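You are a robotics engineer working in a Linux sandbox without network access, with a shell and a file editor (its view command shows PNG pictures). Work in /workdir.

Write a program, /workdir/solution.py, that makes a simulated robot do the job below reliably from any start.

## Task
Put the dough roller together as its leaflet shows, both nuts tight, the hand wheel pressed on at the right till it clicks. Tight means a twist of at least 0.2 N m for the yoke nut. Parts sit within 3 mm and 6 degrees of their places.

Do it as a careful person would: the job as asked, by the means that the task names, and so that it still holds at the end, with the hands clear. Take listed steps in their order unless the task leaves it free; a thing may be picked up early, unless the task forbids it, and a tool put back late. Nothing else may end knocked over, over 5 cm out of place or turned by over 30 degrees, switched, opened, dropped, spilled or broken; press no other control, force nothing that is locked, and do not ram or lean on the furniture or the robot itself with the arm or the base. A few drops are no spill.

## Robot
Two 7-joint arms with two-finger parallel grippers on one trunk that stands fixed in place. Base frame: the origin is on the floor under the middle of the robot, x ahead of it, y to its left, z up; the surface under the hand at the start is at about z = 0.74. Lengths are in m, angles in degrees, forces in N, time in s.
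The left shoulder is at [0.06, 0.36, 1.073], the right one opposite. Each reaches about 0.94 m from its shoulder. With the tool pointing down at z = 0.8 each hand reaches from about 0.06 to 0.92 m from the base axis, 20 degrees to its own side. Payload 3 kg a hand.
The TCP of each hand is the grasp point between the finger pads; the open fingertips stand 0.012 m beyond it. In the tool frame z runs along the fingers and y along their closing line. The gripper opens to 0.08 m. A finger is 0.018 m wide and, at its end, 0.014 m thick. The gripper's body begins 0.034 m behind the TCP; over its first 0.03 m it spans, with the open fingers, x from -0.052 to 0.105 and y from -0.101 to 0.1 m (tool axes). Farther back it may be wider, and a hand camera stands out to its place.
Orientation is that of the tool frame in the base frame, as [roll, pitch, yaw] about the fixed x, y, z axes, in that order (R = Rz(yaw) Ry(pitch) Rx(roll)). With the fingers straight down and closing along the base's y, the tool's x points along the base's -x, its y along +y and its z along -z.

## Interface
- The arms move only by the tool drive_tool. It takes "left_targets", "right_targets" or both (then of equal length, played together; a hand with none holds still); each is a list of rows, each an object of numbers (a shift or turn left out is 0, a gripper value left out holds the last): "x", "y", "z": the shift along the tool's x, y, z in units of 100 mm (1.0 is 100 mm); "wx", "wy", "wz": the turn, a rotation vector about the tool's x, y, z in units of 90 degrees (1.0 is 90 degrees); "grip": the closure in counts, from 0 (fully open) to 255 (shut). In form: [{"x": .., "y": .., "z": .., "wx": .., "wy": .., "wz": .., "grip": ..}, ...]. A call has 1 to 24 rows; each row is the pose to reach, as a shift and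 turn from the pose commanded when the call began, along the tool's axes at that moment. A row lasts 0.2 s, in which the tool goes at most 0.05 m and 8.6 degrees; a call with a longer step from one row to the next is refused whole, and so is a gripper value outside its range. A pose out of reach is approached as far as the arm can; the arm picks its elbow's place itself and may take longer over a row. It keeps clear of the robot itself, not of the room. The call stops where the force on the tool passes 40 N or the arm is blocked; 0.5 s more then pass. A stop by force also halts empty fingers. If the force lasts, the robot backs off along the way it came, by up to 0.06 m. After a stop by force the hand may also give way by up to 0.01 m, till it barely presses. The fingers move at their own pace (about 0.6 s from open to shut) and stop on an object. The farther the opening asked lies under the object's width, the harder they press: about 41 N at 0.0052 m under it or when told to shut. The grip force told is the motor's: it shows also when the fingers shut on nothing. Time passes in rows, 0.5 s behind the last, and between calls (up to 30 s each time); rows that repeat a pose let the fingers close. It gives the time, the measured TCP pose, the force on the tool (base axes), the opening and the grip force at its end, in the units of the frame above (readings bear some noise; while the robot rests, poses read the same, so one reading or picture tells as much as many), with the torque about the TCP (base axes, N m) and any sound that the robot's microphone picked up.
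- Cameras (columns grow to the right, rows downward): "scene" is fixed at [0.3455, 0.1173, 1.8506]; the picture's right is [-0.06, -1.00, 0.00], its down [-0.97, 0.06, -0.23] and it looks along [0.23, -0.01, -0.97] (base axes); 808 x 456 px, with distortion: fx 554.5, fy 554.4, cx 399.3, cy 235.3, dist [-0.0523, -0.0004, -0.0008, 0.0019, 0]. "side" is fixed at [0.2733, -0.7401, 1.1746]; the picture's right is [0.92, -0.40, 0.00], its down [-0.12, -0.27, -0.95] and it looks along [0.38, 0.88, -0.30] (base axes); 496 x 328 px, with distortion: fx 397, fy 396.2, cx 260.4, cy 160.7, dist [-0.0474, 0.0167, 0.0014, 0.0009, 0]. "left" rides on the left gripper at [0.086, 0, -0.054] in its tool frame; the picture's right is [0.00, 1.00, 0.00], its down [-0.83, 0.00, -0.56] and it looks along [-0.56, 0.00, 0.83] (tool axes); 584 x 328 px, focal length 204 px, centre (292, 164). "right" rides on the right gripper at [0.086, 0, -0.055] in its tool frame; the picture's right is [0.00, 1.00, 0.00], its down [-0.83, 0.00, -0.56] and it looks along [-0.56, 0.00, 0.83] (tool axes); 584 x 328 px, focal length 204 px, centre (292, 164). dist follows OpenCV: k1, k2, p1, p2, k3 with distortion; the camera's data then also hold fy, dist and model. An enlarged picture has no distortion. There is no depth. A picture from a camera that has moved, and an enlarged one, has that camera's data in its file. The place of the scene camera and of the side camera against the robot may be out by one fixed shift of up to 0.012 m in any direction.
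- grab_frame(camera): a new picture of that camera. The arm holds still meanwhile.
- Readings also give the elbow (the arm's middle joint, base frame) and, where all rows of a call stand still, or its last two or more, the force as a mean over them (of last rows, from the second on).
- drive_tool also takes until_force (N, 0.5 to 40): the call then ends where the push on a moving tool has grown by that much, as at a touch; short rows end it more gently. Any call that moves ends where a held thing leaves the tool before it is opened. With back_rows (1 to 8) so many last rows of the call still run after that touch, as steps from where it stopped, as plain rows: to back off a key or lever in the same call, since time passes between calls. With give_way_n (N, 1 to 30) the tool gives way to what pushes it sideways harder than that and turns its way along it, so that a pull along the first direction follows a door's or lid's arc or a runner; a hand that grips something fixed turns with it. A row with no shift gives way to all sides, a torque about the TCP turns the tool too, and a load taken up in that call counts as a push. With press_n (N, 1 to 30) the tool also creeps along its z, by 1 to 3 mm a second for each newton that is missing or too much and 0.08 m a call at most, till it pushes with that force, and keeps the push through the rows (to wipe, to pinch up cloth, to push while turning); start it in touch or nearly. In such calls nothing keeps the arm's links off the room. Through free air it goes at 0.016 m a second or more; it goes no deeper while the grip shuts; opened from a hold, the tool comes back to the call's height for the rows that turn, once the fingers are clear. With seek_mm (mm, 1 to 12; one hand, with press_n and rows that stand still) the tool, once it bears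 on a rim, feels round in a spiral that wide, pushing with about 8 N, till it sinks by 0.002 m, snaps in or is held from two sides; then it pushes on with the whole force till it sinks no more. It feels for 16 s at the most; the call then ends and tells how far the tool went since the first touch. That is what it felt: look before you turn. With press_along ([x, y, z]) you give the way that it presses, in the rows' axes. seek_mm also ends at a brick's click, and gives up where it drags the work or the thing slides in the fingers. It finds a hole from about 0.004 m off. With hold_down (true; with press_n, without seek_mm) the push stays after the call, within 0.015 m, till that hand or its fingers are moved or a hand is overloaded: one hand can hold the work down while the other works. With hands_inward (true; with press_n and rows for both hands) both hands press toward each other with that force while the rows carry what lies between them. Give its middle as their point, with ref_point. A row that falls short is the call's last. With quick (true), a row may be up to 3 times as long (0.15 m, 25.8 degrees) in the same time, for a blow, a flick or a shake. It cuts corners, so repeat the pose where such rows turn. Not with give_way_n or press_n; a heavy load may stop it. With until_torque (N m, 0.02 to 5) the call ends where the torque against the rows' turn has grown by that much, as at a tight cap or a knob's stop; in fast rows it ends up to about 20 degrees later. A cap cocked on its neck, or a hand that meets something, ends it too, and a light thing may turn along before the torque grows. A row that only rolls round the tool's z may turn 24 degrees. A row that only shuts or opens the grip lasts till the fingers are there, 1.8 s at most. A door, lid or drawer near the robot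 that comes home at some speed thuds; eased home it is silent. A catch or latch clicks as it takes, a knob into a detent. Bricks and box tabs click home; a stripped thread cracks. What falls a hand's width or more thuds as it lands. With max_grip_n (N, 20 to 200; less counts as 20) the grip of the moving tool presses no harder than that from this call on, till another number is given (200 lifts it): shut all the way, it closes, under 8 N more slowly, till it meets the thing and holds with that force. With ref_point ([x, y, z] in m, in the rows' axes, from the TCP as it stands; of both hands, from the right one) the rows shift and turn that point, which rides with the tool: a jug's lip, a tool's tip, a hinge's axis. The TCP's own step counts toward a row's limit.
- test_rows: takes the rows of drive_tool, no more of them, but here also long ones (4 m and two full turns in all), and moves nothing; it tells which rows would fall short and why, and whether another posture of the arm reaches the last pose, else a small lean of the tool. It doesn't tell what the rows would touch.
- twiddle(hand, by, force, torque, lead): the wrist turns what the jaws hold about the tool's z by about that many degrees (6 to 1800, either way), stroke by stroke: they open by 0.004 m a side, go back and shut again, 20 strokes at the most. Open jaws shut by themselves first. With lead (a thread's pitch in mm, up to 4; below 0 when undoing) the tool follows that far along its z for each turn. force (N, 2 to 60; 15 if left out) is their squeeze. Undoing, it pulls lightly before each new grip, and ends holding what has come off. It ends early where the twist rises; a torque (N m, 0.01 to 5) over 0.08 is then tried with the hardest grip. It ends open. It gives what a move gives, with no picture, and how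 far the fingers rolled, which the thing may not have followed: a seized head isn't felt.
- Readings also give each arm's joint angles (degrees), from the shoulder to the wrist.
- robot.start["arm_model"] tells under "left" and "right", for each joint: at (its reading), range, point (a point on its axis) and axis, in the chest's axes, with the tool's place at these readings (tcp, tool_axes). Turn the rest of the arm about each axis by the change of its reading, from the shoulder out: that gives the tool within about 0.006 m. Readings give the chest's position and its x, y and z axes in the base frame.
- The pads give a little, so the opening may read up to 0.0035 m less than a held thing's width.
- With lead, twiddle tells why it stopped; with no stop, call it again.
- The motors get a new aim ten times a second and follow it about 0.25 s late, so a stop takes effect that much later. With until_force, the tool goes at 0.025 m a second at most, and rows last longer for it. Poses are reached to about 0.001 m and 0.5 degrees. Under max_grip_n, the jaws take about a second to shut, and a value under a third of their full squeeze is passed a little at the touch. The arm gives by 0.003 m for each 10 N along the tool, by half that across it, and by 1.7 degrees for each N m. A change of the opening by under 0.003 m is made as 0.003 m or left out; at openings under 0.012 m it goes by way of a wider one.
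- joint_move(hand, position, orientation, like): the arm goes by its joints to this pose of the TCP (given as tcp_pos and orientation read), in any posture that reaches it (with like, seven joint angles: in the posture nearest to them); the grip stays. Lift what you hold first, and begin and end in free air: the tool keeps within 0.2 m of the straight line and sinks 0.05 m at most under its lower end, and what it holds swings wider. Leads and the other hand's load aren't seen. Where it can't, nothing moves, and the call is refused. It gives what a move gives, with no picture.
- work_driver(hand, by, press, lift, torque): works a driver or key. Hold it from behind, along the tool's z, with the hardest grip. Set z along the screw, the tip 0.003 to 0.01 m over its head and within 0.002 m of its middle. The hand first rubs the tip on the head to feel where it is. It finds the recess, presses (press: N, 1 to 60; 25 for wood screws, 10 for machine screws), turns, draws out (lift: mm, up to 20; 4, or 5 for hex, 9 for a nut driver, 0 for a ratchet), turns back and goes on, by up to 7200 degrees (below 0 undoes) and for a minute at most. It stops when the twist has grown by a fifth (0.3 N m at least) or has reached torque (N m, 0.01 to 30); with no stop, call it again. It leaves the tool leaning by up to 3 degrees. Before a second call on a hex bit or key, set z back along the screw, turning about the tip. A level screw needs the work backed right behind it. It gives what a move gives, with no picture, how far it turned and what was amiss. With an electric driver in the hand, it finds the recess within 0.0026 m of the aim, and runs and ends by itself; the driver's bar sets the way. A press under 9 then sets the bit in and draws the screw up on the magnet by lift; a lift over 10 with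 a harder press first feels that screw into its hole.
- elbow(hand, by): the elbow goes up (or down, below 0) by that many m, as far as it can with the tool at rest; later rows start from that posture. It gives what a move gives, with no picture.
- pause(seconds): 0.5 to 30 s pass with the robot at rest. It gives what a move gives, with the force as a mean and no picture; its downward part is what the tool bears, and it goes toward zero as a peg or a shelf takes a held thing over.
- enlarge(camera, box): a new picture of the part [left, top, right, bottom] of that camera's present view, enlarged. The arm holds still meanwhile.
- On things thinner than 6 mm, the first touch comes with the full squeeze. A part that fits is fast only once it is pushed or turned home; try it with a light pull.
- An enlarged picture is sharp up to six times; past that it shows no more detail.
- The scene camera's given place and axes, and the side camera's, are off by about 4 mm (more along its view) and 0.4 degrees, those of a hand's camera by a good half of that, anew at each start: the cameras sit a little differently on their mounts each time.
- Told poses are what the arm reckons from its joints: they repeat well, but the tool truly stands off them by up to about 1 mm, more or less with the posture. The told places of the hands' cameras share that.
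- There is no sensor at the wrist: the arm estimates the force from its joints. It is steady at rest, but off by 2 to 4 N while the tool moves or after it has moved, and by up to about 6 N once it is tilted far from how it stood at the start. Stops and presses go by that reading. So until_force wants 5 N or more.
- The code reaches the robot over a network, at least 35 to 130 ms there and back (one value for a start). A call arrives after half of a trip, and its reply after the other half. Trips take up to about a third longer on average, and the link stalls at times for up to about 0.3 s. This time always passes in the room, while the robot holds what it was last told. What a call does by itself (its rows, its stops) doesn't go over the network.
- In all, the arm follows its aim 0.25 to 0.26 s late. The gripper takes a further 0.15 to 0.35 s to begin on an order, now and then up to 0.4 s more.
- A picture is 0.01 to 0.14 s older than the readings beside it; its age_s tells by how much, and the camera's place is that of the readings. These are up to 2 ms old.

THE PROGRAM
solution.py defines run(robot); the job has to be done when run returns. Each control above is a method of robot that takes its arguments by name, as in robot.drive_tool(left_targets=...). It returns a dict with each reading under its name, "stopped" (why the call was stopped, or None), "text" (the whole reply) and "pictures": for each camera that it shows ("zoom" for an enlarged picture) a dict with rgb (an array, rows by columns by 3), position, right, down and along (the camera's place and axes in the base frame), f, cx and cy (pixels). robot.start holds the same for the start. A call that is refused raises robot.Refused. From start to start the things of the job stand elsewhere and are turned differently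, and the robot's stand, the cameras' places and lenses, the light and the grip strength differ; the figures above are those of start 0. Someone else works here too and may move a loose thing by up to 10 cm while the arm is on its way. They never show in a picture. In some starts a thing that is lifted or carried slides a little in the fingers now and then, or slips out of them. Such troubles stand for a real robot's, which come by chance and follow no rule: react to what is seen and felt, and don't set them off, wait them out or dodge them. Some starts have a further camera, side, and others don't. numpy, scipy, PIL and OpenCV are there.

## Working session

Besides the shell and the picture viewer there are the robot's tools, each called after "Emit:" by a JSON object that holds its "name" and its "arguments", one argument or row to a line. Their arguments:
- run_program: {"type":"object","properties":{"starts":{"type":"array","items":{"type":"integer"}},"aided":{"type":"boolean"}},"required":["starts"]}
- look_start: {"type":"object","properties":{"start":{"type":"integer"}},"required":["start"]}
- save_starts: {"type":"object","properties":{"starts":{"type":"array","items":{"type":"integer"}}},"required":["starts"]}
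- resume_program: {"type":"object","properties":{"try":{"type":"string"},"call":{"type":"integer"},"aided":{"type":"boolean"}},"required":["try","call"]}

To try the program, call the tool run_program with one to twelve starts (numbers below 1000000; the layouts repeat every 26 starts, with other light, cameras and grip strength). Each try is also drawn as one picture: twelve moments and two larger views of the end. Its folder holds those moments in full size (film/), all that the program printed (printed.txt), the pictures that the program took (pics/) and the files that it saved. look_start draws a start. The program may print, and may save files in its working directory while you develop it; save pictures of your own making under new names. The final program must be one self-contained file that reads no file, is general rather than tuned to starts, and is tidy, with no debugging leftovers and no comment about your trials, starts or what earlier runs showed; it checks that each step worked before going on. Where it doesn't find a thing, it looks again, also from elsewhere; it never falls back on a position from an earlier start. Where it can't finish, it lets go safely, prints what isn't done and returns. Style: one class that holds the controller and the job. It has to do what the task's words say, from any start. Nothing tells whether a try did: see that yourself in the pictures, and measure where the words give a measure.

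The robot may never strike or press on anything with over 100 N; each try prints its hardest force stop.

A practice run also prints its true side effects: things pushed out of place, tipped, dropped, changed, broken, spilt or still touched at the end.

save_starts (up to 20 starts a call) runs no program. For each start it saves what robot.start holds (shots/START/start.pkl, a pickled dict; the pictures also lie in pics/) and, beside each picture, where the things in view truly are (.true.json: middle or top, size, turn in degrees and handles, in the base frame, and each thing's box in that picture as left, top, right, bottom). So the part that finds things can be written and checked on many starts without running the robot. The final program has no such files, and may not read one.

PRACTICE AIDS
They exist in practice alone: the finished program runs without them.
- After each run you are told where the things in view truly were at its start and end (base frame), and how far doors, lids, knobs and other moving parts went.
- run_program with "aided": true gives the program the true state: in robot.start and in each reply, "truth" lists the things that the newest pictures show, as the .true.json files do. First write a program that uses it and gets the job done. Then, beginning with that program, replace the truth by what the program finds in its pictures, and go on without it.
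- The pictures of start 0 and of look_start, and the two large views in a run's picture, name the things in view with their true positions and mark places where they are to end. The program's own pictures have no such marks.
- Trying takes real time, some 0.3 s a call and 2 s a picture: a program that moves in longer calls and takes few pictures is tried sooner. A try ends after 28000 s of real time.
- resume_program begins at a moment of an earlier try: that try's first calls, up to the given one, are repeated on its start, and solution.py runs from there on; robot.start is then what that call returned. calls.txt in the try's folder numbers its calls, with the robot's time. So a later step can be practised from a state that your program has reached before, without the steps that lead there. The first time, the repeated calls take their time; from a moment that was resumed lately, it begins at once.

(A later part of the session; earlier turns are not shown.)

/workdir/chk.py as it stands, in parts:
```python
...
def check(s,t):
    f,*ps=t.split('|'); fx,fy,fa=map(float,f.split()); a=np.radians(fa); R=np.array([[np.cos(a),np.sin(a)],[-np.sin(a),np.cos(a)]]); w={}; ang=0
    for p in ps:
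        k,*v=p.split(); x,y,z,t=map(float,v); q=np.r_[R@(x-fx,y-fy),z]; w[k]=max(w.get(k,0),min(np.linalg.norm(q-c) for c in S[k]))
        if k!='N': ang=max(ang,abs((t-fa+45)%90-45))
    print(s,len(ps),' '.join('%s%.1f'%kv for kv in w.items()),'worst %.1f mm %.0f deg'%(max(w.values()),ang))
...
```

```bash
cd /workdir; export OMP_NUM_THREADS=1; cat chk.py; show(){ n=$(grep -n "$2" runs/058_start$1/log.txt | head -1 | cut -d: -f1); echo "== $1 $2"; sed -n "$((n-$3)),$((n+$4))p" runs/058_start$1/log.txt | cut -c1-170; }; show 83 "locate FAILED" 5 0; show 66 "take FAILED" 10 0; show 78 "locate FAILED" 5 0; show 84 "locate FAILED" 5 0;  show 87 "take FAILED" 10 0; show 87 "press FAILED" 14 24
```

```text
import numpy as np
# frame x y yaw ; then (kind x y z yaw) at the end, copied from the run's report (mm)
D={
13:"458 398 -57|D 462 392 818 33|P 458 399 855 33|B 417 462 808 123|S 417 462 837 -57|Y 418 461 869 -57|C 418 372 837 -58|B 499 335 808 123|S 499 335 837 123|Y 499 336 869 -57|C 498 424 837 -57|N 515 345 882 0|N 434 471 882 0|W 518 306 818 33",
14:"389 381 154|D 382 384 818 -115|P 389 381 855 -116|B 321 413 808 -25|S 321 413 837 -25|Y 321 413 869 -26|C 368 338 837 154|B 457 348 808 -26|S 457 348 837 154|Y 457 348 869 154|C 410 424 837 154|N 313 396 882 0|N 448 331 882 0|W 290 428 818 -115",
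15:"595 7 -37|D 601 2 819 54|P 594 7 855 53|B 534 51 808 143|S 534 51 837 143|Y 535 51 869 -37|C 566 -32 837 -37|B 655 -38 808 -36|S 655 -38 837 144|Y 655 -38 869 -37|C 623 45 837 143|N 547 67 882 0|N 667 -23 882 0|W 684 -58 819 54",
16:"575 70 -90|D 575 63 819 0|P 575 70 855 0|B 575 -5 808 -90|S 575 146 837 90|Y 575 145 869 90|C 623 70 837 -90|B 575 146 808 -90|S 575 -5 837 -90|Y 575 -5 869 90|C 527 70 837 90|N 594 145 882 0|N 594 -5 882 0|W 576 -40 819 0",
17:"473 373 -88|D 474 365 818 -178|P 473 373 855 -178|B 475 298 808 -88|S 470 448 837 92|Y 475 298 869 -88|C 425 371 837 -89|B 470 448 808 92|S 475 297 837 -88|Y 471 447 869 91|C 521 374 837 92|N 489 448 882 0|N 494 298 882 0|W 477 263 818 2",
18:"361 314 105|D 359 322 819 -165|P 361 314 855 -166|B 380 241 808 105|S 341 387 837 104|Y 380 241 869 105|C 314 303 837 104|B 342 387 808 105|S 379 241 837 105|Y 341 387 869 104|C 407 326 837 104|N 323 382 882 0|N 361 237 882 0|W 334 421 819 -165",
19:"473 376 159|D 466 378 819 -111|P 473 375 855 69|B 544 348 808 159|S 403 402 837 159|Y 403 402 869 -20|C 457 331 837 159|B 403 402 808 -21|S 544 349 837 159|Y 542 349 869 159|C 490 420 837 -21|N 396 384 882 0|N 536 331 882 0|W 371 415 819 -111",
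20:"471 373 -88|D 471 365 819 -177|P 471 373 855 3|B 475 298 808 93|S 468 448 837 -88|Y 468 448 869 92|C 423 371 837 -88|B 468 448 808 93|S 475 298 837 -87|Y 474 298 869 92|C 519 375 837 93|N 487 449 882 0|N 493 299 882 0|W 477 263 819 3",
21:"499 387 91|D 498 395 818 1|P 498 387 855 1|B 499 312 808 -89|S 497 463 837 91|Y 500 313 869 91|C 547 387 837 90|B 497 462 808 91|S 499 312 837 -89|Y 498 462 869 91|C 451 386 837 91|N 478 462 882 0|N 480 312 882 0|W 496 497 818 -179",
22:"625 120 -90|D 625 113 819 0|P 625 120 855 0|B 625 196 808 90|S 625 196 837 -90|Y 625 45 869 -89|C 673 120 837 90|B 625 45 808 90|S 625 45 837 90|Y 625 195 869 -90|C 577 121 837 90|N 644 195 882 0|N 644 45 882 0|W 626 10 819 0",
23:"658 8 -135|D 653 2 818 136|P 658 8 855 135|B 605 -46 808 -134|S 605 -45 837 46|Y 711 61 869 45|C 692 -26 837 45|B 711 61 808 45|S 712 61 837 -135|Y 605 -45 869 -135|C 625 42 837 45|N 725 47 882 0|N 619 -59 882 0|W 581 -71 818 136",
24:"629 -82 40|D 635 -77 818 -49|P 630 -82 855 -50|B 572 -131 808 40|S 571 -130 837 -140|Y 572 -130 869 40|C 598 -45 837 -140|B 686 -33 808 41|S 686 -34 837 -139|Y 686 -34 869 -140|C 661 -119 837 -140|N 559 -115 882 0|N 674 -19 882 0|W 713 -10 818 -49"}
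S={'D':[(9,0,818.7)],'P':[(0,0,855.3)],'B':[(75,0,807.7),(-75,0,807.7)],'S':[(75,0,837),(-75,0,837)],'Y':[(75,0,868.6),(-75,0,868.6)],'C':[(0,48,836.7),(0,-48,836.7)],'N':[(75,19.2,881.6),(-75,19.2,881.6)],'W':[(111.4,0,818.7)]}
def check(s,t):
    f,*ps=t.split('|'); fx,fy,fa=map(float,f.split()); a=np.radians(fa); R=np.array([[np.cos(a),np.sin(a)],[-np.sin(a),np.cos(a)]]); w={}; ang=0
    for p in ps:
        k,*v=p.split(); x,y,z,t=map(float,v); q=np.r_[R@(x-fx,y-fy),z]; w[k]=max(w.get(k,0),min(np.linalg.norm(q-c) for c in S[k]))
        if k!='N': ang=max(ang,abs((t-fa+45)%90-45))
    print(s,len(ps),' '.join('%s%.1f'%kv for kv in w.items()),'worst %.1f mm %.0f deg'%(max(w.values()),ang))
if __name__=='__main__':
    for s,t in D.items(): check(s,t)
== 83 locate FAILED
   . 435  (328.7 -416.9 1173.2 | -180.0 -0.1 168.1) F [-1.6, -2.1, -0.6] T [-0.07, -0.13, 0.13] w 44.0 
> locate #440 t666 right <nut (439.6 280.7 758.9 | 0.0 0.0 0.0)>
   fit183 p441 nut 0.05/-30 (430.6 275.4 758.8 | 0.0 -0.0 -8.0) d [-9.04 -5.33 -0.04  0.01 -0.01 -8.  ] n4
   fit184 p441 nut 0.05/-30 (430.7 275.4 758.8 | 0.0 -0.0 -8.0) d [ 0.1   0.    0.01  0.01 -0.   -0.  ] n1
   rec185 p441 nut 0.07/-14 (443.0 296.2 763.2 | -14.3 -1.4 0.5)
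< locate FAILED cpu 0.5
== 66 take FAILED
   . 253  (389.8 387.1 925.0 | -173.9 -8.3 152.9) F [-0.4, 0.2, 0.6] T [0.14, -0.03, -0.05] w 76.4 
> locate #256 t341 left <yoke (505.9 112.8 758.9 | 0.0 0.0 148.4)>
   fit127 p257 yoke 0.63/94 (508.0 111.0 758.4 | 0.0 -0.1 148.7) d [-2.74  0.43 -0.48  0.01 -0.06  0.22] n4
   fit128 p257 yoke 0.66/96 (508.1 111.0 758.1 | 0.0 -0.1 148.6) d [-0.16  0.01 -0.31  0.02 -0.06 -0.03] n1
   rec129 p257 yoke 0.66/96 (508.1 111.0 758.1 | 0.0 -0.1 148.6)
> take #257 t341
   . 259 9 (508.9 110.3 768.5 | 179.9 -7.4 148.5) F [-0.3, 0.0, 0.6] T [0.01, 0.07, -0.1] w 76.4 
   feel left 0.6 [-0.36 -0.14 -0.46] wrist err [ 2.  2. -0.] [-1.  4.  0.] bend 30 str 462 Q left [26.2, 29.7, 2.7, 127.5, -3.5, 30.3, 0.3]
   . 260  (509.2 110.2 768.3 | -179.8 -7.7 148.4) F [-1.5, -0.3, 1.4] T [0.14, -0.09, -0.1] w 0.0 
   . 261  (509.2 110.2 768.3 | -179.8 -7.7 148.4) F [-1.5, -0.3, 1.4] T [0.14, -0.09, -0.09] w 76.0 
< take FAILED cpu 0.0
== 78 locate FAILED
   . 265  (741.0 11.3 918.4 | 179.9 -59.2 50.9) F [2.4, 1.0, -1.2] T [0.07, -0.02, 0.2] w 52.0 
> locate #267 t322 left <drive roller (759.7 344.0 771.8 | 0.0 0.0 -89.7)>
   fit123 p268 drive roller 0.28/36 (765.1 347.2 772.1 | 0.0 -0.2 -89.8) d [-3.23  5.46  0.31  0.   -0.18 -0.1 ] n4
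   fit124 p268 drive roller 0.29/37 (765.1 347.3 772.2 | 0.0 -0.2 -89.8) d [-0.03  0.01  0.1  -0.   -0.06  0.  ] n2
   rec125 p268 drive roller 0.29/37 (765.1 347.2 772.1 | 0.0 -0.3 -89.8)
< locate FAILED cpu 1.4
== 84 locate FAILED
   . 139  (329.0 -416.9 1173.2 | -180.0 -0.1 168.2) F [0.7, 0.3, -1.3] T [0.05, 0.12, -0.04] w 50.0 
> locate #145 t196 right <bearing (520.5 208.0 763.5 | 15.5 89.9 -134.5)>
   fit059 p146 bearing 0.03/-51 (519.5 207.5 763.5 | 25.5 89.9 -123.2) d [ 0.09 -0.07  1.2  -1.28 -0.01  0.02] n4
   fit060 p146 bearing 0.06/-36 (519.1 207.7 763.5 | -153.5 89.9 -119.8) d [ -0.01  -0.37   0.17 177.59   0.02   0.01] n2
   rec061 p146 bearing 0.23/5 (531.9 230.4 771.7 | 105.8 -23.2 178.3)
< locate FAILED cpu 1.4
== 87 take FAILED
< plan <move drive roller left cost 6.2 lift 0.0 w 12/28 grasp (72.0 -4.7 8.8 | 152.0 0.0 180.0) to (904.3 106.7 772.6 | 0.0 0.0 -135.0)> cpu 3.0
   . 177  (414.9 -63.1 847.3 | 179.9 -7.9 -149.8) F [-0.7, 0.5, -0.5] T [-0.14, 0.03, 0.02] w 27.6 
> locate #181 t241 left <drive roller (925.5 128.0 772.6 | 0.0 0.0 -135.0)>
   fit077 p182 drive roller 0.40/57 (927.6 128.4 772.4 | -0.0 0.0 -134.9) d [-1.76  1.22 -0.2  -0.    0.01  0.09] n4
   fit078 p182 drive roller 0.40/58 (927.6 128.3 772.2 | -0.0 0.0 -134.9) d [ 0.06  0.07 -0.13  0.   -0.01 -0.01] n2
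   rec079 p182 drive roller 0.40/58 (927.6 128.3 772.2 | -0.0 0.0 -134.9)
> take #182 t241
   ! 184 drive_tool left stopped in row 10 (left hand): the force on the tool changed by as much as was asked; the commanded pose now l 
   . 184 9 (869.5 84.3 790.0 | 152.1 -0.1 45.2) F [-0.8, -0.6, -0.6] T [0.11, 0.06, 0.02] w 27.6 
   feel left 10.5 [-0.16  5.46 -8.93] wrist err [-0. -0.  0.] [ 1. -0.  0.] bend 33 str 703 Q left [18.1, 72.7, -0.6, 51.1, 23.6, 33.1, -134.0]
< take FAILED cpu 0.0
== 87 press FAILED
    fit266 p745 frame 0.50/41 (669.1 -2.8 752.5 | 0.0 -0.0 -134.6) d [-0.69 -0.47 -0.06  0.02  0.    0.35] n1
 < sight True cpu 1.4
   . 748 9 (599.7 -123.1 814.7 | 151.0 -0.5 -134.5) F [-0.7, -2.8, 0.1] T [0.24, -0.2, -0.12] w 10.9 
   feel left 0.4 [ 0.21 -0.07  0.3 ] wrist err [-2. -5. -1.] [ 5. -4. -4.] bend 57 str 558 Q right [8.9, 36.7, 9.5, 105.8, 23.9, 55.2, -44.9]
   . 749 9 (607.2 -115.8 814.8 | 150.9 -0.5 -134.4) F [-2.3, -5.1, -1.2] T [0.06, -0.08, -0.08] w 10.9 
   feel left 1.4 [-1.32 -0.24  0.2 ] wrist err [-2. -5. -2.] [ 5. -5. -4.] bend 58 str 568 Q right [9.3, 38.0, 9.5, 103.5, 23.5, 56.0, -44.1]
> press #749 t1163
   . 750  (607.4 -115.6 814.9 | 150.9 -0.6 -134.3) F [-5.3, -7.9, -1.0] T [0.12, -0.12, -0.04] w 10.9 
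   . 751  (607.9 -115.5 814.4 | 150.8 -0.6 -134.1) F [-7.4, -9.5, -0.9] T [0.16, -0.13, 0.14] w 10.9 
   . 752  (608.5 -115.3 814.4 | 150.8 -0.6 -134.0) F [-8.5, -12.0, -0.7] T [0.3, -0.07, 0.23] w 10.9 
   . 753  (608.7 -115.3 814.3 | 150.7 -0.7 -134.0) F [-11.8, -15.1, 0.6] T [0.34, -0.06, 0.18] w 10.9 
   . 754  (608.7 -115.3 814.2 | 150.7 -0.7 -134.0) F [-12.4, -17.1, 1.1] T [0.36, -0.04, 0.19] w 10.9 
   . 755  (609.2 -115.1 813.7 | 150.7 -0.9 -134.0) F [-14.5, -19.3, 1.2] T [0.34, -0.07, 0.26] w 10.9 
   . 756  (609.7 -114.8 813.4 | 150.7 -0.9 -133.9) F [-16.3, -19.9, 1.1] T [0.25, -0.05, 0.27] w 11.2 
< press FAILED cpu 0.0
  . 757  (608.3 -115.7 813.4 | 150.7 -0.9 -133.9) F [-0.6, -1.4, 0.1] T [0.2, -0.17, -0.11] w 16.9 
> confirm #758 t1172
 > check_seat #758 t1172
    fit267 p759 frame 0.47/56 (669.3 -2.6 752.6 | 0.0 -0.0 -134.7) d [-0.42 -0.31 -0.12  0.    0.    0.11] n1
    fit268 p759 frame 0.48/58 (669.2 -2.5 752.5 | 0.0 -0.0 -134.6) d [-0.47 -0.44 -0.2  -0.    0.    0.2 ] n1
    fit269 p759 hand wheel 0.49/124 (597.5 -76.1 818.6 | -14.9 0.2 -133.9) d [ 0.88  0.93 -0.45  0.12 -0.01  0.83] n9
    fit270 p759 hand wheel 0.50/153 (597.6 -76.2 818.7 | -50.2 0.3 -133.8) d [  0.11   0.11   0.12 -35.39   0.05   0.13] n3
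 < check_seat [ 0.99  0.92 -0.58] cpu 1.4
 > push_hub #759 t1172
     . 765  (328.6 417.3 1173.2 | 179.8 0.3 -167.9) F [0.1, 0.2, -1.3] T [0.07, 0.12, 0.09] w 0.0 
    . 770 9 (577.1 -95.3 825.5 | 179.9 -29.9 45.5) F [-0.1, -0.2, -1.5] T [0.31, -0.01, 0.03] w 0.0 
    feel left 0.5 [ 0.35  0.2  -0.32] wrist err [ 1. -0.  1.] [1. 2. 1.] bend 53 str 613 Q left [44.6, 44.9, 3.3, 90.0, -41.0, 54.3, -60.4]
  > press #771 t1194
     . 772  (582.1 -90.7 825.1 | -180.0 -29.9 45.0) F [0.5, -0.8, -1.2] T [0.38, 0.07, -0.08] w 0.0 
     . 773  (582.4 -90.3 825.1 | -180.0 -29.8 45.0) F [-0.8, -2.6, -1.9] T [0.37, 0.06, -0.01] w 0.0 
     . 774  (582.5 -90.3 825.3 | -180.0 -29.8 45.0) F [-1.8, -3.3, -2.1] T [0.36, 0.07, -0.01] w 0.0 
     . 775  (582.6 -90.2 825.3 | 180.0 -29.7 44.9) F [-3.2, -4.5, -2.3] T [0.32, 0.08, -0.01] w 0.0 
     . 776  (582.8 -90.3 825.4 | 180.0 -29.7 44.9) F [-4.4, -5.0, -2.3] T [0.32, 0.09, 0.0] w 0.0 
     . 777  (583.0 -90.2 825.5 | 180.0 -29.6 44.8) F [-6.1, -6.2, -2.3] T [0.32, 0.1, 0.0] w 0.0 
     . 778  (583.3 -90.2 825.5 | 180.0 -29.6 44.7) F [-7.4, -7.6, -2.5] T [0.3, 0.11, 0.0] w 0.0 
     . 779  (583.4 -90.1 825.6 | 180.0 -29.5 44.7) F [-8.8, -9.1, -2.6] T [0.29, 0.12, 0.0] w 0.0 
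     . 780  (583.6 -90.1 825.6 | 180.0 -29.4 44.7) F [-10.9, -8.9, -2.5] T [0.28, 0.14, 0.03] w 0.0 
     . 781  (583.5 -89.9 825.7 | -180.0 -29.4 44.6) F [-10.6, -10.4, -3.0] T [0.26, 0.14, 0.0] w 0.0 
     . 782  (583.3 -89.4 825.9 | 180.0 -29.3 44.6) F [-12.1, -11.8, -2.8] T [0.24, 0.18, -0.01] w 0.0 
```

```bash
cd /workdir; cat > chk58.py <<'E'
from chk import check
for s,t in {
83:"474 420 -90|D 475 413 818 1|P 475 421 855 -180|B 475 345 808 91|S 475 346 837 -89|Y 475 346 869 90|C 522 421 837 91|B 474 496 808 -89|S 474 496 837 -89|Y 474 495 869 -90|C 426 420 837 -90|N 494 346 882 0|N 493 496 882 0|W 476 311 818 1",
67:"599 1 -38|D 605 -4 818 53|P 600 1 855 53|B 539 47 808 142|S 539 46 837 142|Y 659 -45 869 -38|C 570 -37 837 -38|B 659 -45 808 -37|S 659 -45 837 142|Y 540 46 869 -38|C 629 38 837 -38|N 552 62 882 0|N 671 -30 882 0|W 686 -66 818 53",
64:"526 421 -90|D 526 413 818 0|P 525 421 855 0|B 525 346 808 90|S 526 496 837 -90|Y 527 496 869 90|C 574 421 837 -90|B 526 496 808 -90|S 525 346 837 -90|Y 526 346 869 -90|C 478 421 837 -90|N 545 346 882 0|N 546 496 882 0|W 526 311 818 0",
66:"389 381 154|D 382 384 818 -116|P 390 381 855 -116|B 457 348 808 -26|S 322 414 837 154|Y 322 413 869 155|C 368 338 837 154|B 321 413 808 -26|S 457 348 837 154|Y 457 348 869 154|C 411 424 837 154|N 313 396 882 0|N 448 331 882 0|W 290 428 818 -116",
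78:"687 64 141|D 681 68 819 51|P 686 64 855 51|B 628 111 808 141|S 746 16 837 -39|Y 745 16 869 -39|C 656 27 837 -39|B 746 16 808 141|S 628 111 837 -39|Y 628 111 869 141|C 717 101 837 -40|N 616 96 882 0|N 733 2 882 0|W 601 132 819 -129",
79:"671 -4 -136|D 666 -10 818 134|P 671 -4 855 134|B 617 -56 808 -136|S 616 -56 837 44|Y 617 -56 869 44|C 638 30 837 -136|B 726 48 808 -136|S 726 48 837 -136|Y 725 47 869 -137|C 704 -39 837 -136|N 630 -70 882 0|N 739 33 882 0|W 592 -81 818 134",
82:"686 -16 -62|D 690 -23 818 -152|P 686 -16 855 -152|B 722 -83 808 118|S 722 -83 837 119|Y 722 -82 869 118|C 644 -39 837 118|B 650 50 808 -62|S 650 50 837 118|Y 651 49 869 118|C 728 6 837 -62|N 668 59 882 0|N 739 -73 882 0|W 739 -113 818 28",
84:"410 383 4|D 417 384 819 95|P 410 384 855 -86|B 334 377 808 4|S 485 389 837 -175|Y 335 377 869 4|C 414 336 837 -176|B 485 389 808 5|S 334 377 837 -176|Y 485 389 869 -176|C 407 431 837 4|N 334 397 882 0|N 483 408 882 0|W 519 392 819 95",
87:"669 -4 -135|D 664 -9 818 135|P 669 -4 855 -45|B 616 -57 808 -135|S 723 50 837 -135|Y 722 49 869 -135|C 635 31 837 -135|B 723 50 808 -135|S 616 -57 837 45|Y 617 -57 869 45|C 703 -38 837 45|N 736 36 882 0|N 629 -70 882 0|W 592 -82 818 135",
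88:"667 -3 -136|D 661 -8 818 134|P 667 -3 855 -46|B 613 -55 808 -135|S 721 50 837 -136|Y 613 -54 869 -136|C 699 -38 837 44|B 721 50 808 -136|S 613 -55 837 44|Y 720 49 869 -136|C 633 31 837 -136|N 626 -69 882 0|N 734 36 882 0|W 588 -80 818 134",
77:"392 398 -11|D 400 397 819 79|P 392 399 855 -101|B 466 384 808 169|S 466 384 837 -11|Y 319 412 869 -11|C 383 351 837 169|B 318 413 808 169|S 318 413 837 -11|Y 465 384 869 169|C 402 445 837 169|N 469 403 882 0|N 322 432 882 0|W 500 378 819 79"}.items(): check(s,t)
E
python3 chk58.py; for s in 83 67 64 66 78 79 82 84 87 88 77; do echo "$s snap $(grep -c 'heard:.*snap' runs/058_start$s/log.txt) crack $(grep -c 'crack' runs/058_start$s/log.txt)"; done; cat strokes.py | head -20; grep -h "heard" runs/058_*/log.txt | sed 's/.*heard: //' | sort | uniq -c
```

```text
83 13 D2.3 P1.4 B1.0 S1.4 Y1.5 C1.0 N1.3 W3.2 worst 3.2 mm 1 deg
67 13 D1.4 P1.0 B1.0 S1.5 Y1.2 C1.0 N1.2 W1.9 worst 1.9 mm 1 deg
64 13 D1.2 P1.0 B1.0 S1.0 Y1.1 C0.3 N0.9 W1.6 worst 1.6 mm 0 deg
66 13 D1.6 P1.0 B1.1 S0.6 Y1.0 C1.0 N0.8 W2.3 worst 2.3 mm 1 deg
78 13 D2.0 P1.0 B1.1 S1.1 Y0.9 C0.9 N0.8 W2.2 worst 2.2 mm 1 deg
79 13 D1.7 P0.3 B1.1 S1.1 Y1.2 C0.7 N1.5 W1.4 worst 1.7 mm 1 deg
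82 13 D1.2 P0.3 B1.1 S1.1 Y1.3 C0.7 N1.0 W1.7 worst 1.7 mm 1 deg
84 13 D2.0 P1.0 B1.4 S1.4 Y0.9 C1.1 N0.9 W2.5 worst 2.5 mm 1 deg
87 13 D2.1 P0.3 B1.4 S1.4 Y1.1 C1.1 N0.9 W2.1 worst 2.1 mm 0 deg
88 13 D1.5 P0.3 B1.0 S0.9 Y1.2 C1.5 N0.9 W1.4 worst 1.5 mm 1 deg
77 13 D1.1 P1.0 B0.8 S0.8 Y0.8 C0.9 N0.9 W1.9 worst 1.9 mm 0 deg
83 snap 1 crack 0
67 snap 1 crack 0
64 snap 1 crack 0
66 snap 1 crack 0
78 snap 1 crack 0
79 snap 1 crack 0
82 snap 1 crack 0
84 snap 1 crack 0
87 snap 1 crack 0
88 snap 1 crack 0
77 snap 1 crack 0
import re,sys,glob
# per nut: the row in which each forward stroke stopped ('-' = ran through)
for f in sorted(sum((glob.glob('/workdir/runs/%s*/log.txt'%a) for a in sys.argv[1:]),[])):
    out=[];cur=None;stop={}
    for l in open(f):
        if '> screw' in l or '> start_thread' in l: cur=[('S' if 'screw' in l else 'T')]; out.append(cur)
        m=re.search(r'! (\d+) drive_tool \w+ stopped in row (\d+).*torque grew',l)
        if m: stop[m[1]]=m[2]
        m=re.search(r'^\s+\. (\d+) .* w [\d.]+ (0\.\d+) \[',l)
        if m and cur is not None: cur.append(stop.get(m[1],'-')+('s' if m[2]=='0.25' else ''))
    print(f.split('/')[-2],' | '.join(' '.join(c) for c in out))
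     11 snap
      1 thud, thud
```

```bash
cd /workdir; for s in 83 67 64 66 78 79 82 84 87 88 77; do echo "== $s"; awk '/> screw/{f=1} /> confirm/{if(f){print a; print b}; f=0} f&&/^ *\./&&/ 0\.(25|35) \[/{a=b;b=$0}' runs/058_start$s/log.txt | sed 's/.*F/F/' | cut -c1-80; done
```

```text
== 83
F [0.9, 1.7, -0.3] T [-0.14, -0.21, 0.17] w 26.3 0.25 [ -8   5 -12 142  18  41  
F [1.2, -0.2, -0.6] T [0.1, -0.04, -0.09] w 26.3 0.25 [ -8   5 -12 142  18  40  
F [2.1, 3.0, 0.0] T [-0.17, 0.11, 0.01] w 26.3 0.35 [  1   2  -2 146  18  39  49
F [2.5, 1.9, 1.0] T [-0.27, -0.04, 0.13] w 26.3 0.35 [  1   2  -2 146  18  39  4
== 67
F [-2.7, 1.3, -2.9] T [-0.18, -0.49, -0.35] w 26.9 0.35 [ 50  20 -18 122   9  39
F [-2.7, 1.9, -2.1] T [-0.3, -0.49, -0.2] w 26.2 0.35 [ 30  19   1 122   1  38 -
F [-2.0, 1.1, -1.4] T [-0.33, -0.45, -0.31] w 26.2 0.25 [ 46  44 -17  83  14  55
F [-1.8, 0.6, -1.0] T [0.02, -0.35, 0.0] w 26.2 0.25 [ 45  43 -16  83  13  55  2
== 64
F [-2.1, 0.3, -0.4] T [-0.21, -0.29, -0.03] w 26.2 0.35 [ -6  10 -10 136   3  34
F [0.4, -0.6, 0.7] T [0.13, 0.11, 0.2] w 26.2 0.35 [ -6  10 -10 136   3  34  21]
F [1.0, -0.4, -0.2] T [0.15, 0.07, -0.05] w 26.2 0.35 [  5   7  -3 141   0  32  
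F [0.9, 0.6, 0.7] T [-0.07, 0.18, 0.05] w 26.2 0.35 [  5   7  -3 141   0  32  46
== 66
F [-0.5, 0.4, 0.9] T [-0.04, -0.09, -0.07] w 26.2 0.35 [  4  -3  -3 152  12  40 
F [0.1, 0.0, 0.7] T [-0.05, 0.1, -0.08] w 26.2 0.35 [  4  -3  -2 152  12  40  34
F [-1.5, 2.0, 1.4] T [-0.12, -0.25, 0.03] w 26.2 0.35 [-10 -21  -9 169  18  50  
F [-2.6, 1.0, 2.3] T [0.03, -0.25, 0.0] w 26.0 0.35 [-10 -21  -9 169  18  50  31
== 78
F [-3.1, -1.5, 1.4] T [0.18, -0.09, 0.13] w 26.2 0.35 [  30   42   12   84  -10 
F [-1.5, 1.7, 1.2] T [0.28, -0.25, 0.19] w 26.0 0.35 [  30   42   13   84  -11  
F [1.4, -2.5, 2.9] T [0.05, 0.42, 0.11] w 26.0 0.35 [  13   54   24   67  -22   
F [-2.3, -2.0, 2.2] T [0.22, -0.06, 0.08] w 26.0 0.35 [  13   54   24   67  -22 
== 79
F [-1.3, 0.6, 1.4] T [0.15, -0.12, -0.03] w 26.6 0.35 [ 48  42 -14  85  12  55  
F [-2.0, 3.7, 1.9] T [-0.14, -0.07, 0.02] w 26.2 0.35 [ 33  41   6  86  -5  54 -
F [-4.4, 0.7, 2.6] T [0.21, -0.23, -0.17] w 26.1 0.35 [ 35  50 -14  71  12  60  
F [-3.3, 1.2, 1.5] T [-0.4, -0.55, 0.04] w 26.1 0.35 [ 35  50 -14  71  12  60  4
== 82
F [1.3, 0.2, -1.8] T [-0.08, -0.03, -0.19] w 26.5 0.35 [ 38  35 -14  97  10  48 
F [1.4, 0.6, -1.9] T [0.05, 0.09, -0.03] w 26.2 0.35 [34 34 -9 98  6 48 20]
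F [0.8, 2.3, -0.3] T [-0.03, -0.01, 0.22] w 26.5 0.25 [  26   41   -1   88  -12 
F [-1.3, 1.6, 0.4] T [-0.14, 0.1, 0.07] w 26.2 0.25 [  26   41   -1   88  -13   
== 84
F [0.4, 1.5, -0.3] T [-0.46, 0.01, -0.08] w 26.7 0.25 [ -3   0  -3 151   2  30  
F [0.6, 1.4, 0.0] T [-0.64, 0.03, 0.08] w 26.2 0.25 [ -3   0  -3 151   1  30  25
F [-1.4, 0.4, 1.6] T [-0.39, -0.18, -0.18] w 26.2 0.35 [-10 -22  -1 172  12  40 
F [-0.1, 0.8, 0.0] T [-0.23, -0.07, 0.01] w 26.2 0.35 [-10 -22  -1 172  12  40  
== 87
F [1.2, -0.5, -0.5] T [0.04, 0.09, -0.06] w 26.3 0.35 [42 40 -6 86  5 53 34]
F [0.8, 0.6, -0.2] T [0.06, 0.25, -0.09] w 26.3 0.35 [42 40 -6 86  4 53 33]
F [0.7, -0.5, -0.1] T [0.4, 0.21, 0.0] w 26.3 0.25 [ 41  44 -18  84   6  45  41]
F [0.1, 1.3, -1.5] T [-0.17, -0.01, -0.29] w 26.3 0.25 [ 41  44 -18  85   6  44 
== 88
F [-1.3, 1.0, -0.2] T [0.15, -0.09, 0.2] w 26.2 0.35 [ 45  40 -10  87   8  54  4
F [-1.6, 1.2, -0.9] T [0.07, -0.12, -0.02] w 26.2 0.35 [44 40 -9 87  7 54 48]
F [0.1, 0.9, -1.7] T [0.29, -0.12, -0.01] w 26.6 0.35 [ 40  49 -20  74  17  60  
F [-1.3, 1.5, 2.0] T [0.38, 0.02, -0.14] w 26.2 0.35 [ 38  49 -18  74  15  59  2
== 77
F [-1.4, -2.9, 0.9] T [-0.01, -0.16, -0.29] w 26.1 0.25 [ -5  -3  -1 154   0  29
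F [-0.5, -0.8, 0.5] T [-0.03, 0.15, -0.16] w 26.1 0.25 [ -5  -3  -1 154   0  29 
F [0.9, -1.9, -0.4] T [0.21, 0.12, -0.34] w 26.1 0.35 [-14 -22  -5 171   6  43  
F [2.2, 0.6, 0.4] T [-0.04, 0.18, -0.15] w 26.4 0.35 [-14 -22  -5 171   5  43  2
```

```bash
cd /workdir; cat src/a_geometry.py src/b_shapes.py
```

```text
"""Assemble the dough roller as its leaflet shows.

Every part has an edge model that is fitted to the cameras' pictures. Grasps and routes are planned
against a height map of what stands on the table; a part that lies badly is first laid down anew.
Each part is measured in the hand, fed into its guides by feel, and looked at once it is let go.

Lengths are in mm, angles in degrees and forces in N; poses are 4 x 4 matrices.
"""
from contextlib import suppress
from heapq import heappop, heappush
from itertools import chain, combinations, islice, product, takewhile
from types import SimpleNamespace as Record

import cv2
import numpy as np
from scipy import fft
from scipy.linalg import block_diag, eigvalsh
from scipy.ndimage import gaussian_filter, maximum_filter1d
from scipy.optimize import least_squares
from scipy.spatial import KDTree
from scipy.spatial.transform import Rotation

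# ---------------------------------------------------------------------------------------- poses

X, Y, Z = AXES = np.eye(3)
SAME = np.eye(4)
inv = np.linalg.inv
norm = np.linalg.norm


def pose(place=(0, 0, 0), axes=AXES):
    result = np.eye(4)
    result[:3, :3], result[:3, 3] = axes, place
    return result


def shift(x=0.0, y=0.0, z=0.0):
    return pose((x, y, z))


def turn(axis, angle):
    return pose(axes=cv2.Rodrigues(np.radians(angle) * np.asarray(axis, float))[0])


def motion(step):
    """The pose for a shift (first three values) and a rotation vector (last three)."""
    return pose(step[:3], turn(step[3:], 1.0)[:3, :3])


def step_of(move):
    """The shift and rotation vector of a pose."""
    return np.r_[move[:3, 3], Rotation.from_matrix(move[:3, :3]).as_rotvec(degrees=True)]


def gap(first, second):
    """Distance and angle between two poses."""
    step = step_of(inv(first) @ second)
    return norm(step[:3]), norm(step[3:])


def apply(where, points):
    return np.asarray(points, float) @ where[:3, :3].T + where[:3, 3]


def unit(vectors):
    return vectors / (np.sqrt(dot(vectors, vectors))[..., None] + 1e-9)


def dot(first, second):
    return np.einsum("...i,...i", first, second)


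def excess(value, limit):
    """By how much a value is over a limit, if at all."""
    return np.maximum(value - limit, 0)


def heading(vector):
    return np.degrees(np.arctan2(vector[1], vector[0]))


def wrap(angle):
    return (angle + 180) % 360 - 180


DOWN = turn(Y, 180)


# --------------------------------------------------------------------------------------- shapes
# A shape has edges (rows of point and direction), boxes (two corners) and rods (start, axis,
# radius, length). Boxes and rods hide edges and stand in the hand's way.

def line(start, end, spacing=1.5):
    """A straight edge."""
    start, end = np.array(start, float), np.array(end, float)
    length = norm(end - start)
    count = max(2, round(length / spacing))
    along = 0.7 + (length - 1.4) * (np.arange(count) + 0.5) / count
    direction = (end - start) / length
    return np.c_[start + along[:, None] * direction, np.tile(direction, (count, 1))]


def arc(centre, axis, radius, first=0, last=360, spacing=1.5):
    """A round edge about the axis with this number."""
    count = max(6, round(np.radians(last - first) * radius / spacing))
    angle = np.radians(first + (np.arange(count) + 0.5) / count * (last - first))[:, None]
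    u, v = AXES[(axis + 1) % 3], AXES[(axis + 2) % 3]
    return np.c_[centre + radius * (np.cos(angle) * u + np.sin(angle) * v),
                 np.cos(angle) * v - np.sin(angle) * u]


def corners(box):
    return np.array(list(product(*zip(*box))), float)


def outline(box, spacing=1.5):
    points = corners(box)
    return np.vstack([line(points[i], points[i | bit], spacing)
                      for i in range(8) for bit in (1, 2, 4) if not i & bit])


def shape(edges=(), boxes=(), rods=(), outlined=None):
    """The first `outlined` rods (all if None) also show their silhouettes."""
    boxes = np.sort(np.array(boxes, float).reshape(-1, 2, 3), axis=1)
    rods = [(np.array(start, float), *rest) for start, *rest in rods]
    ends = [corners(box) for box in boxes]
    for start, axis, radius, length in rods:
        across = radius * (1 - AXES[axis])
        ends.append(np.array([start - across, start + across + length * AXES[axis]]))
    ends = np.vstack(ends)
    bounds = np.array([ends.min(0), ends.max(0)])
    return Record(edges=np.vstack([np.empty((0, 6)), *edges]), boxes=boxes, rods=rods,
                  outlined=rods[:outlined], bounds=bounds, radius=norm(ends, axis=1).max())


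SIGNS = list(product((-1, 1), repeat=2))
# The kit's dimensions; _Z is a height over the frame's underside, _H a part's own height.
SLOT_X, SLOT_Z = 75.0, 44.7
PIN_Y, PILLAR_Z, PIN_Z, STUD_Z = 19.2, 110.6, 122.0, 132.0
POST_X, POST_Y, POST_Z, POST_PIN_Z = 52.0, 48.0, 77.7, 89.0
BEARING_H, SPACER_H, YOKE_H, NUT_H, CHUTE_H = 22.0, 36.6, 12.0, 14.0, 14.0
STUB_START, STUB_END, HUB_X, RIM_X = 90.0, 108.0, -11.8, 7.5
BOARD_SIZE = np.array([760.0, 340.0, 12.0])
BASE_CORNER = np.array([94.6, 74.4, 14.0])


def frame_shape():
    """Origin under the base; the studs are at the back (+y) and the wheel goes to the right (+x)."""
    boxes = [[(*-BASE_CORNER[:2], 1.5), BASE_CORNER]]
    edges, rods = [outline(boxes[0], 4)], []
    for i, j in SIGNS:
        pillar = [(i * 69, j * 12.5, 14), (i * 81, j * 26, PILLAR_Z)]
        post = [(i * 46.2, j * 32.2, 14), (i * 57.7, j * 63.7, POST_Z)]
        boxes += [pillar, post, [(i * 69, 0, 14), (i * 81, j * 12.5, SLOT_Z)]]
        upright = outline(pillar, 2.5)
        edges += [upright[(abs(upright[:, 1]) > 13) | (upright[:, 2] > SLOT_Z)], outline(post, 2.5),
                  line((i * (SLOT_X + 6 * j), -12.5, SLOT_Z), (i * (SLOT_X + 6 * j), 12.5, SLOT_Z))]
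        for foot, top in (((i * SLOT_X, j * PIN_Y, PILLAR_Z), STUD_Z if j > 0 else PIN_Z),
                          ((i * POST_X, j * POST_Y, POST_Z), POST_PIN_Z)):
            rods.append((foot, 2, 3.0, top - foot[2] - 1))
            edges.append(arc((*foot[:2], top), 2, 2.0))
    return shape(edges, boxes, rods)


def block_shape(height, grooved):
    """An H-shaped block that slides between two pillars, with grooves in the given end faces."""
    top, groove = height / 2, 6.2
    floor = -top + groove * (-1 in grooved)
    boxes, edges = [[(-6.9, -11.7, floor), (6.9, 11.7, top - groove)]], []
    for i, j in SIGNS:
        boxes += [[(i * 6.9, j * groove, -top), (i * 11.85, j * 16.9, top)],
                  [(0, j * groove, -top), (i * 6.9, j * 11.7, top)],
                  [(i * 6.9, 0, floor), (i * 11.85, j * groove, top - groove)]]
        path = [(0, 11.7), (6.9, 11.7), (6.9, 16.9), (11.85, 16.9)]
        edges += [line((i * x, j * y, -top), (i * x, j * y, top)) for x, y in path[1:]]
        for end in (-1, 1):
            rim = path + ([(11.85, groove), (0, groove)] if end in grooved else [(11.85, 0)])
            points = [(i * x, j * y, end * top) for x, y in rim]
            edges += [line(a, b) for a, b in zip(points, points[1:])]
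    for i, end in product((-1, 1), grooved):
        edges.append(arc((i * 11.85, 0, end * (top + 0.3)), 0, groove + 0.1, 95 + 90 * end, 265 + 90 * end))
    return shape(edges, boxes)


def roller_shape(stub):
    """Axis along x; the drive roller's stub for the wheel is at +x."""
    rods = [((-61, 0, 0), 0, 18.0, 122), ((-89.5, 0, 0), 0, 6.0, 28.5), ((61, 0, 0), 0, 6.0, 28.5)]
    edges = [arc((i * x, 0, 0), 0, radius) for i in (-1, 1) for x, radius in ((60.7, 18), (62, 16.7), (89.7, 5.7))]
    if stub:
        rods.append(((89.5, 0, 0), 0, 4.9, STUB_END - STUB_START))
        edges.append(arc((STUB_END - 0.5, 0, 0), 0, 4.7))
    return shape(edges, rods=rods)


def yoke_shape():
    box = [(-9.7, -30, -YOKE_H / 2), (9.7, 30, YOKE_H / 2)]
    holes = [arc((0, j * PIN_Y, k * YOKE_H / 2), 2, 3.65, spacing=0.8) for j, k in SIGNS]
    return shape([outline(box), *holes], [box])


def nut_shape():
    edges = [arc((0, 0, k * z), 2, radius, spacing=spacing) for k in (-1, 1)
             for z, radius, spacing in ((7, 13.25, 1.2), (7, 4.1, 0.8), (6, 14.0, 2.0))]
    return shape(edges, rods=[((0, 0, -6), 2, 14.0, 12), ((0, 0, -7), 2, 13.2, NUT_H)], outlined=1)


def chute_shape():
    """A thin plate between two blocks with holes."""
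    low, plate = -CHUTE_H / 2, 2.8 - CHUTE_H / 2
    boxes, edges = [[(-45.1, -27.9, low), (45.1, 27.9, plate)]], []
    for i in (-1, 1):
        boxes.append([(i * 45.1, -27.9, low), (i * 59, 27.9, -low)])
        edges += [outline(boxes[-1], 2), line((i * 45.1, -27.9, plate), (i * 45.1, 27.9, plate), 2),
                  line((-45.1, i * 27.9, plate), (45.1, i * 27.9, plate), 2),
                  *(arc((i * POST_X, 0, z), 2, 3.7, spacing=1.0) for z in (low, -low))]
    return shape(edges, boxes)


def wheel_shape():
    """Axis along x, the handle on the +x side at +y. A ring of short rods stands for the rim."""
    rods = [((HUB_X, 0, 0), 0, 12.0, RIM_X - HUB_X), ((13, 35, 0), 0, 5.5, 15), ((RIM_X, 35, 0), 0, 4.0, 23.5)]
    rods += [((-RIM_X, 36 * np.cos(a), 36 * np.sin(a)), 0, 3.6, 15) for a in np.radians(range(0, 360, 9))]
    edges = [arc((x, 0, 0), 0, radius) for x in (HUB_X, RIM_X) for radius in (12.0, 5.45)]
    edges += [arc((i * x, 0, 0), 0, radius, spacing=2.5)
              for i in (-1, 1) for x, radius in ((5.5, 40.0), (7.55, 38.0), (7.55, 32.0))]
    return shape([*edges, arc((31, 35, 0), 0, 4.0)], rods=rods, outlined=2)


def handle_shape():
    """Rings just inside the wheel's handle, with the hub and the rim that may hide them."""
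    rings = [arc((x, 35, 0), 0, 4.3 if 13 < x < 28 else 3.1, spacing=3) for x in range(12, 31, 3)]
    return shape(rings, rods=[rod for rod in wheel_shape().rods if rod[0][0] < 0], outlined=0)


def board_shape():
    """Origin in the middle of the top; +y is the back. Chocks and a cradle hold rollers and wheel."""
    top = [(*-BOARD_SIZE[:2] / 2, -BOARD_SIZE[2]), (*BOARD_SIZE[:2] / 2, 0)]
    chocks = [[(-275 + i * 44, y + j * 13, 0), (-275 + i * 57, y + j * 22, 8)] for y in (50, 120) for i, j in SIGNS]
    cradle = [[(336 + i * 8, 64, 0), (336 + i * 16, 138, 23)] for i in (-1, 1)]
    cradle += [[(320, 101 + j * 27, 0), (352, 101 + j * 37, 23)] for j in (-1, 1)]
    edges = outline(top, 10)
    return shape([edges[edges[:, 2] == 0]], [top, *chocks, *cradle])


def leaflet_shape(margin=0.0):
    """A leaning sheet with a printed grid, the origin in the middle of its foot; steps fill it out."""
    lines = [((-210, up), (210, up)) for up in (0, 93, 176, 260, 297)] + [((x, 0), (x, 297)) for x in (-210, -101, 210)]
    lines += [((0, 93), (0, 260)), ((101, 93), (101, 260)), ((50, 8), (50, 93))]
    sheet = shift(0, 6, 5) @ turn(X, 60)
    steps = [[(-210 - margin, 9.3 * k - 3, 0), (210 + margin, 200 + margin, 16.1 * k + 4)] for k in range(17)]
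    return shape([line(*apply(sheet, np.c_[ends, (0, 0)]), 4) for ends in lines], steps)


def finger_shape(width):
    """Both fingers in the tool frame, at the given opening."""
    slices = ((9, 0, 14, -7, 12), (10, 8, 19, -13, -6), (10.5, 12, 23.5, -19, -13), (10.5, 12, 26.5, -34, -19))
    return shape(boxes=[[(-x, j * (width / 2 + near), low), (x, j * (width / 2 + far), high)]
                        for j in (-1, 1) for x, near, far, low, high in slices])


def pad_shape(width):
    """The edges of the black finger pads that face the hand's camera."""
    paths = [((8.75, 9.5, -5.5), (8.75, 9.5, 7)), ((-8, 7.8, -6.5), (8, 7.8, -6.5)), ((8.75, 1, 9.3), (8.75, 9, 9.3)),
             ((8.75, 1, -5.7), (8.75, 9, -5.7)), ((-8.75, 1, -5.7), (-8.75, 8, -5.7))]
    return shape([line(*(path + Y * width / 2) * (1, j, 1), 0.4) for path in paths for j in (-1, 1)], HOUSING.boxes)


# The gripper's body, the block on its back, its camera with the bracket, and the wrist.
PALM = shape(boxes=[[(-21, -101, -60), (21, 101, -35)], [(-29, -101, -150), (29, 101, -60)],
                    [(-51, -22, -86), (-27, 22, -45)], [(-38, -22, -50), (-21, 22, -41)],
                    [(76, -13, -84), (101, 13, -49)], [(101, -13, -84), (111, 13, -57)],
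                    [(28, -6, -104), (80, 6, -68)], [(-46, -46, -210), (46, 46, -105)]])
HOUSING = shape(boxes=PALM.boxes[:2])


def solids(body, where):
    """The corners of boxes that together fill a body."""
    boxes = list(body.boxes)
    for start, axis, radius, length in body.rods:
        for angle in np.radians((15, 35, 55, 75)):
            half = radius * 1.06 * (np.cos(angle) * AXES[axis - 1] + np.sin(angle) * AXES[axis - 2])
            boxes.append([start - half, start + half + length * AXES[axis]])
    return apply(where, np.array(boxes)[:, list(product((0, 1), repeat=3)), (0, 1, 2)])


def hidden(body, points, eye):
    """Which points the body hides from the eye, all in the body's own frame."""
    rays = eye - points + 1e-9
    low = (body.boxes[:, 0, None] + 0.15 - points) / rays
    high = (body.boxes[:, 1, None] - 0.15 - points) / rays
    enter, leave = np.minimum(low, high).max(2), np.maximum(low, high).min(2)
    result = ((enter < leave) & (leave > 0) & (enter < 1)).any(0)
    for start, axis, radius, length in body.rods:
        offset, across = points - start, 1 - AXES[axis]
        a, b = rays ** 2 @ across, (offset * rays) @ across
        spread = b * b - a * (offset ** 2 @ across - (radius - 0.15) ** 2)
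        root = np.sqrt(np.maximum(spread, 0))
        ends = (np.array([[0.15], [length - 0.15]]) - offset[:, axis]) / rays[:, axis]
        enter, leave = np.maximum((-b - root) / a, ends.min(0)), np.minimum((root - b) / a, ends.max(0))
        result |= (enter < leave) & (leave > 0) & (enter < 1)
    return result


def touches(body, points, margin):
    """Whether any of the points, in the body's own frame, lies in it or this close to it."""
    points = points[((points > body.bounds[0] - margin) & (points < body.bounds[1] + margin)).all(1)]
    hits = [((points > low - margin) & (points < high + margin)).all(1) for low, high in body.boxes]
    for start, axis, radius, length in body.rods:
        offset = points - start
        hits.append((offset ** 2 @ (1 - AXES[axis]) < (radius + margin) ** 2)
                    & (abs(offset[:, axis] - length / 2) < length / 2 + margin))
    return np.any(hits)


def seen_edges(body, eye):
    """The edges and silhouettes that show from the eye, in the body's own frame."""
    edges = [body.edges]
    for start, axis, radius, length in body.outlined:
        toward = (eye - start) * (1 - AXES[axis])
        distance = max(norm(toward), radius)
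        toward, ratio = toward / distance, radius / distance
        aside = np.cross(AXES[axis], toward) * np.sqrt(1 - ratio ** 2)
        for side in (-1, 1):
            foot = start + radius * (ratio * toward + side * aside)
            edges.append(line(foot, foot + length * AXES[axis], 1.5 + length / 100))
    edges = np.vstack(edges)
    return edges[~hidden(body, edges[:, :3], eye)]
```

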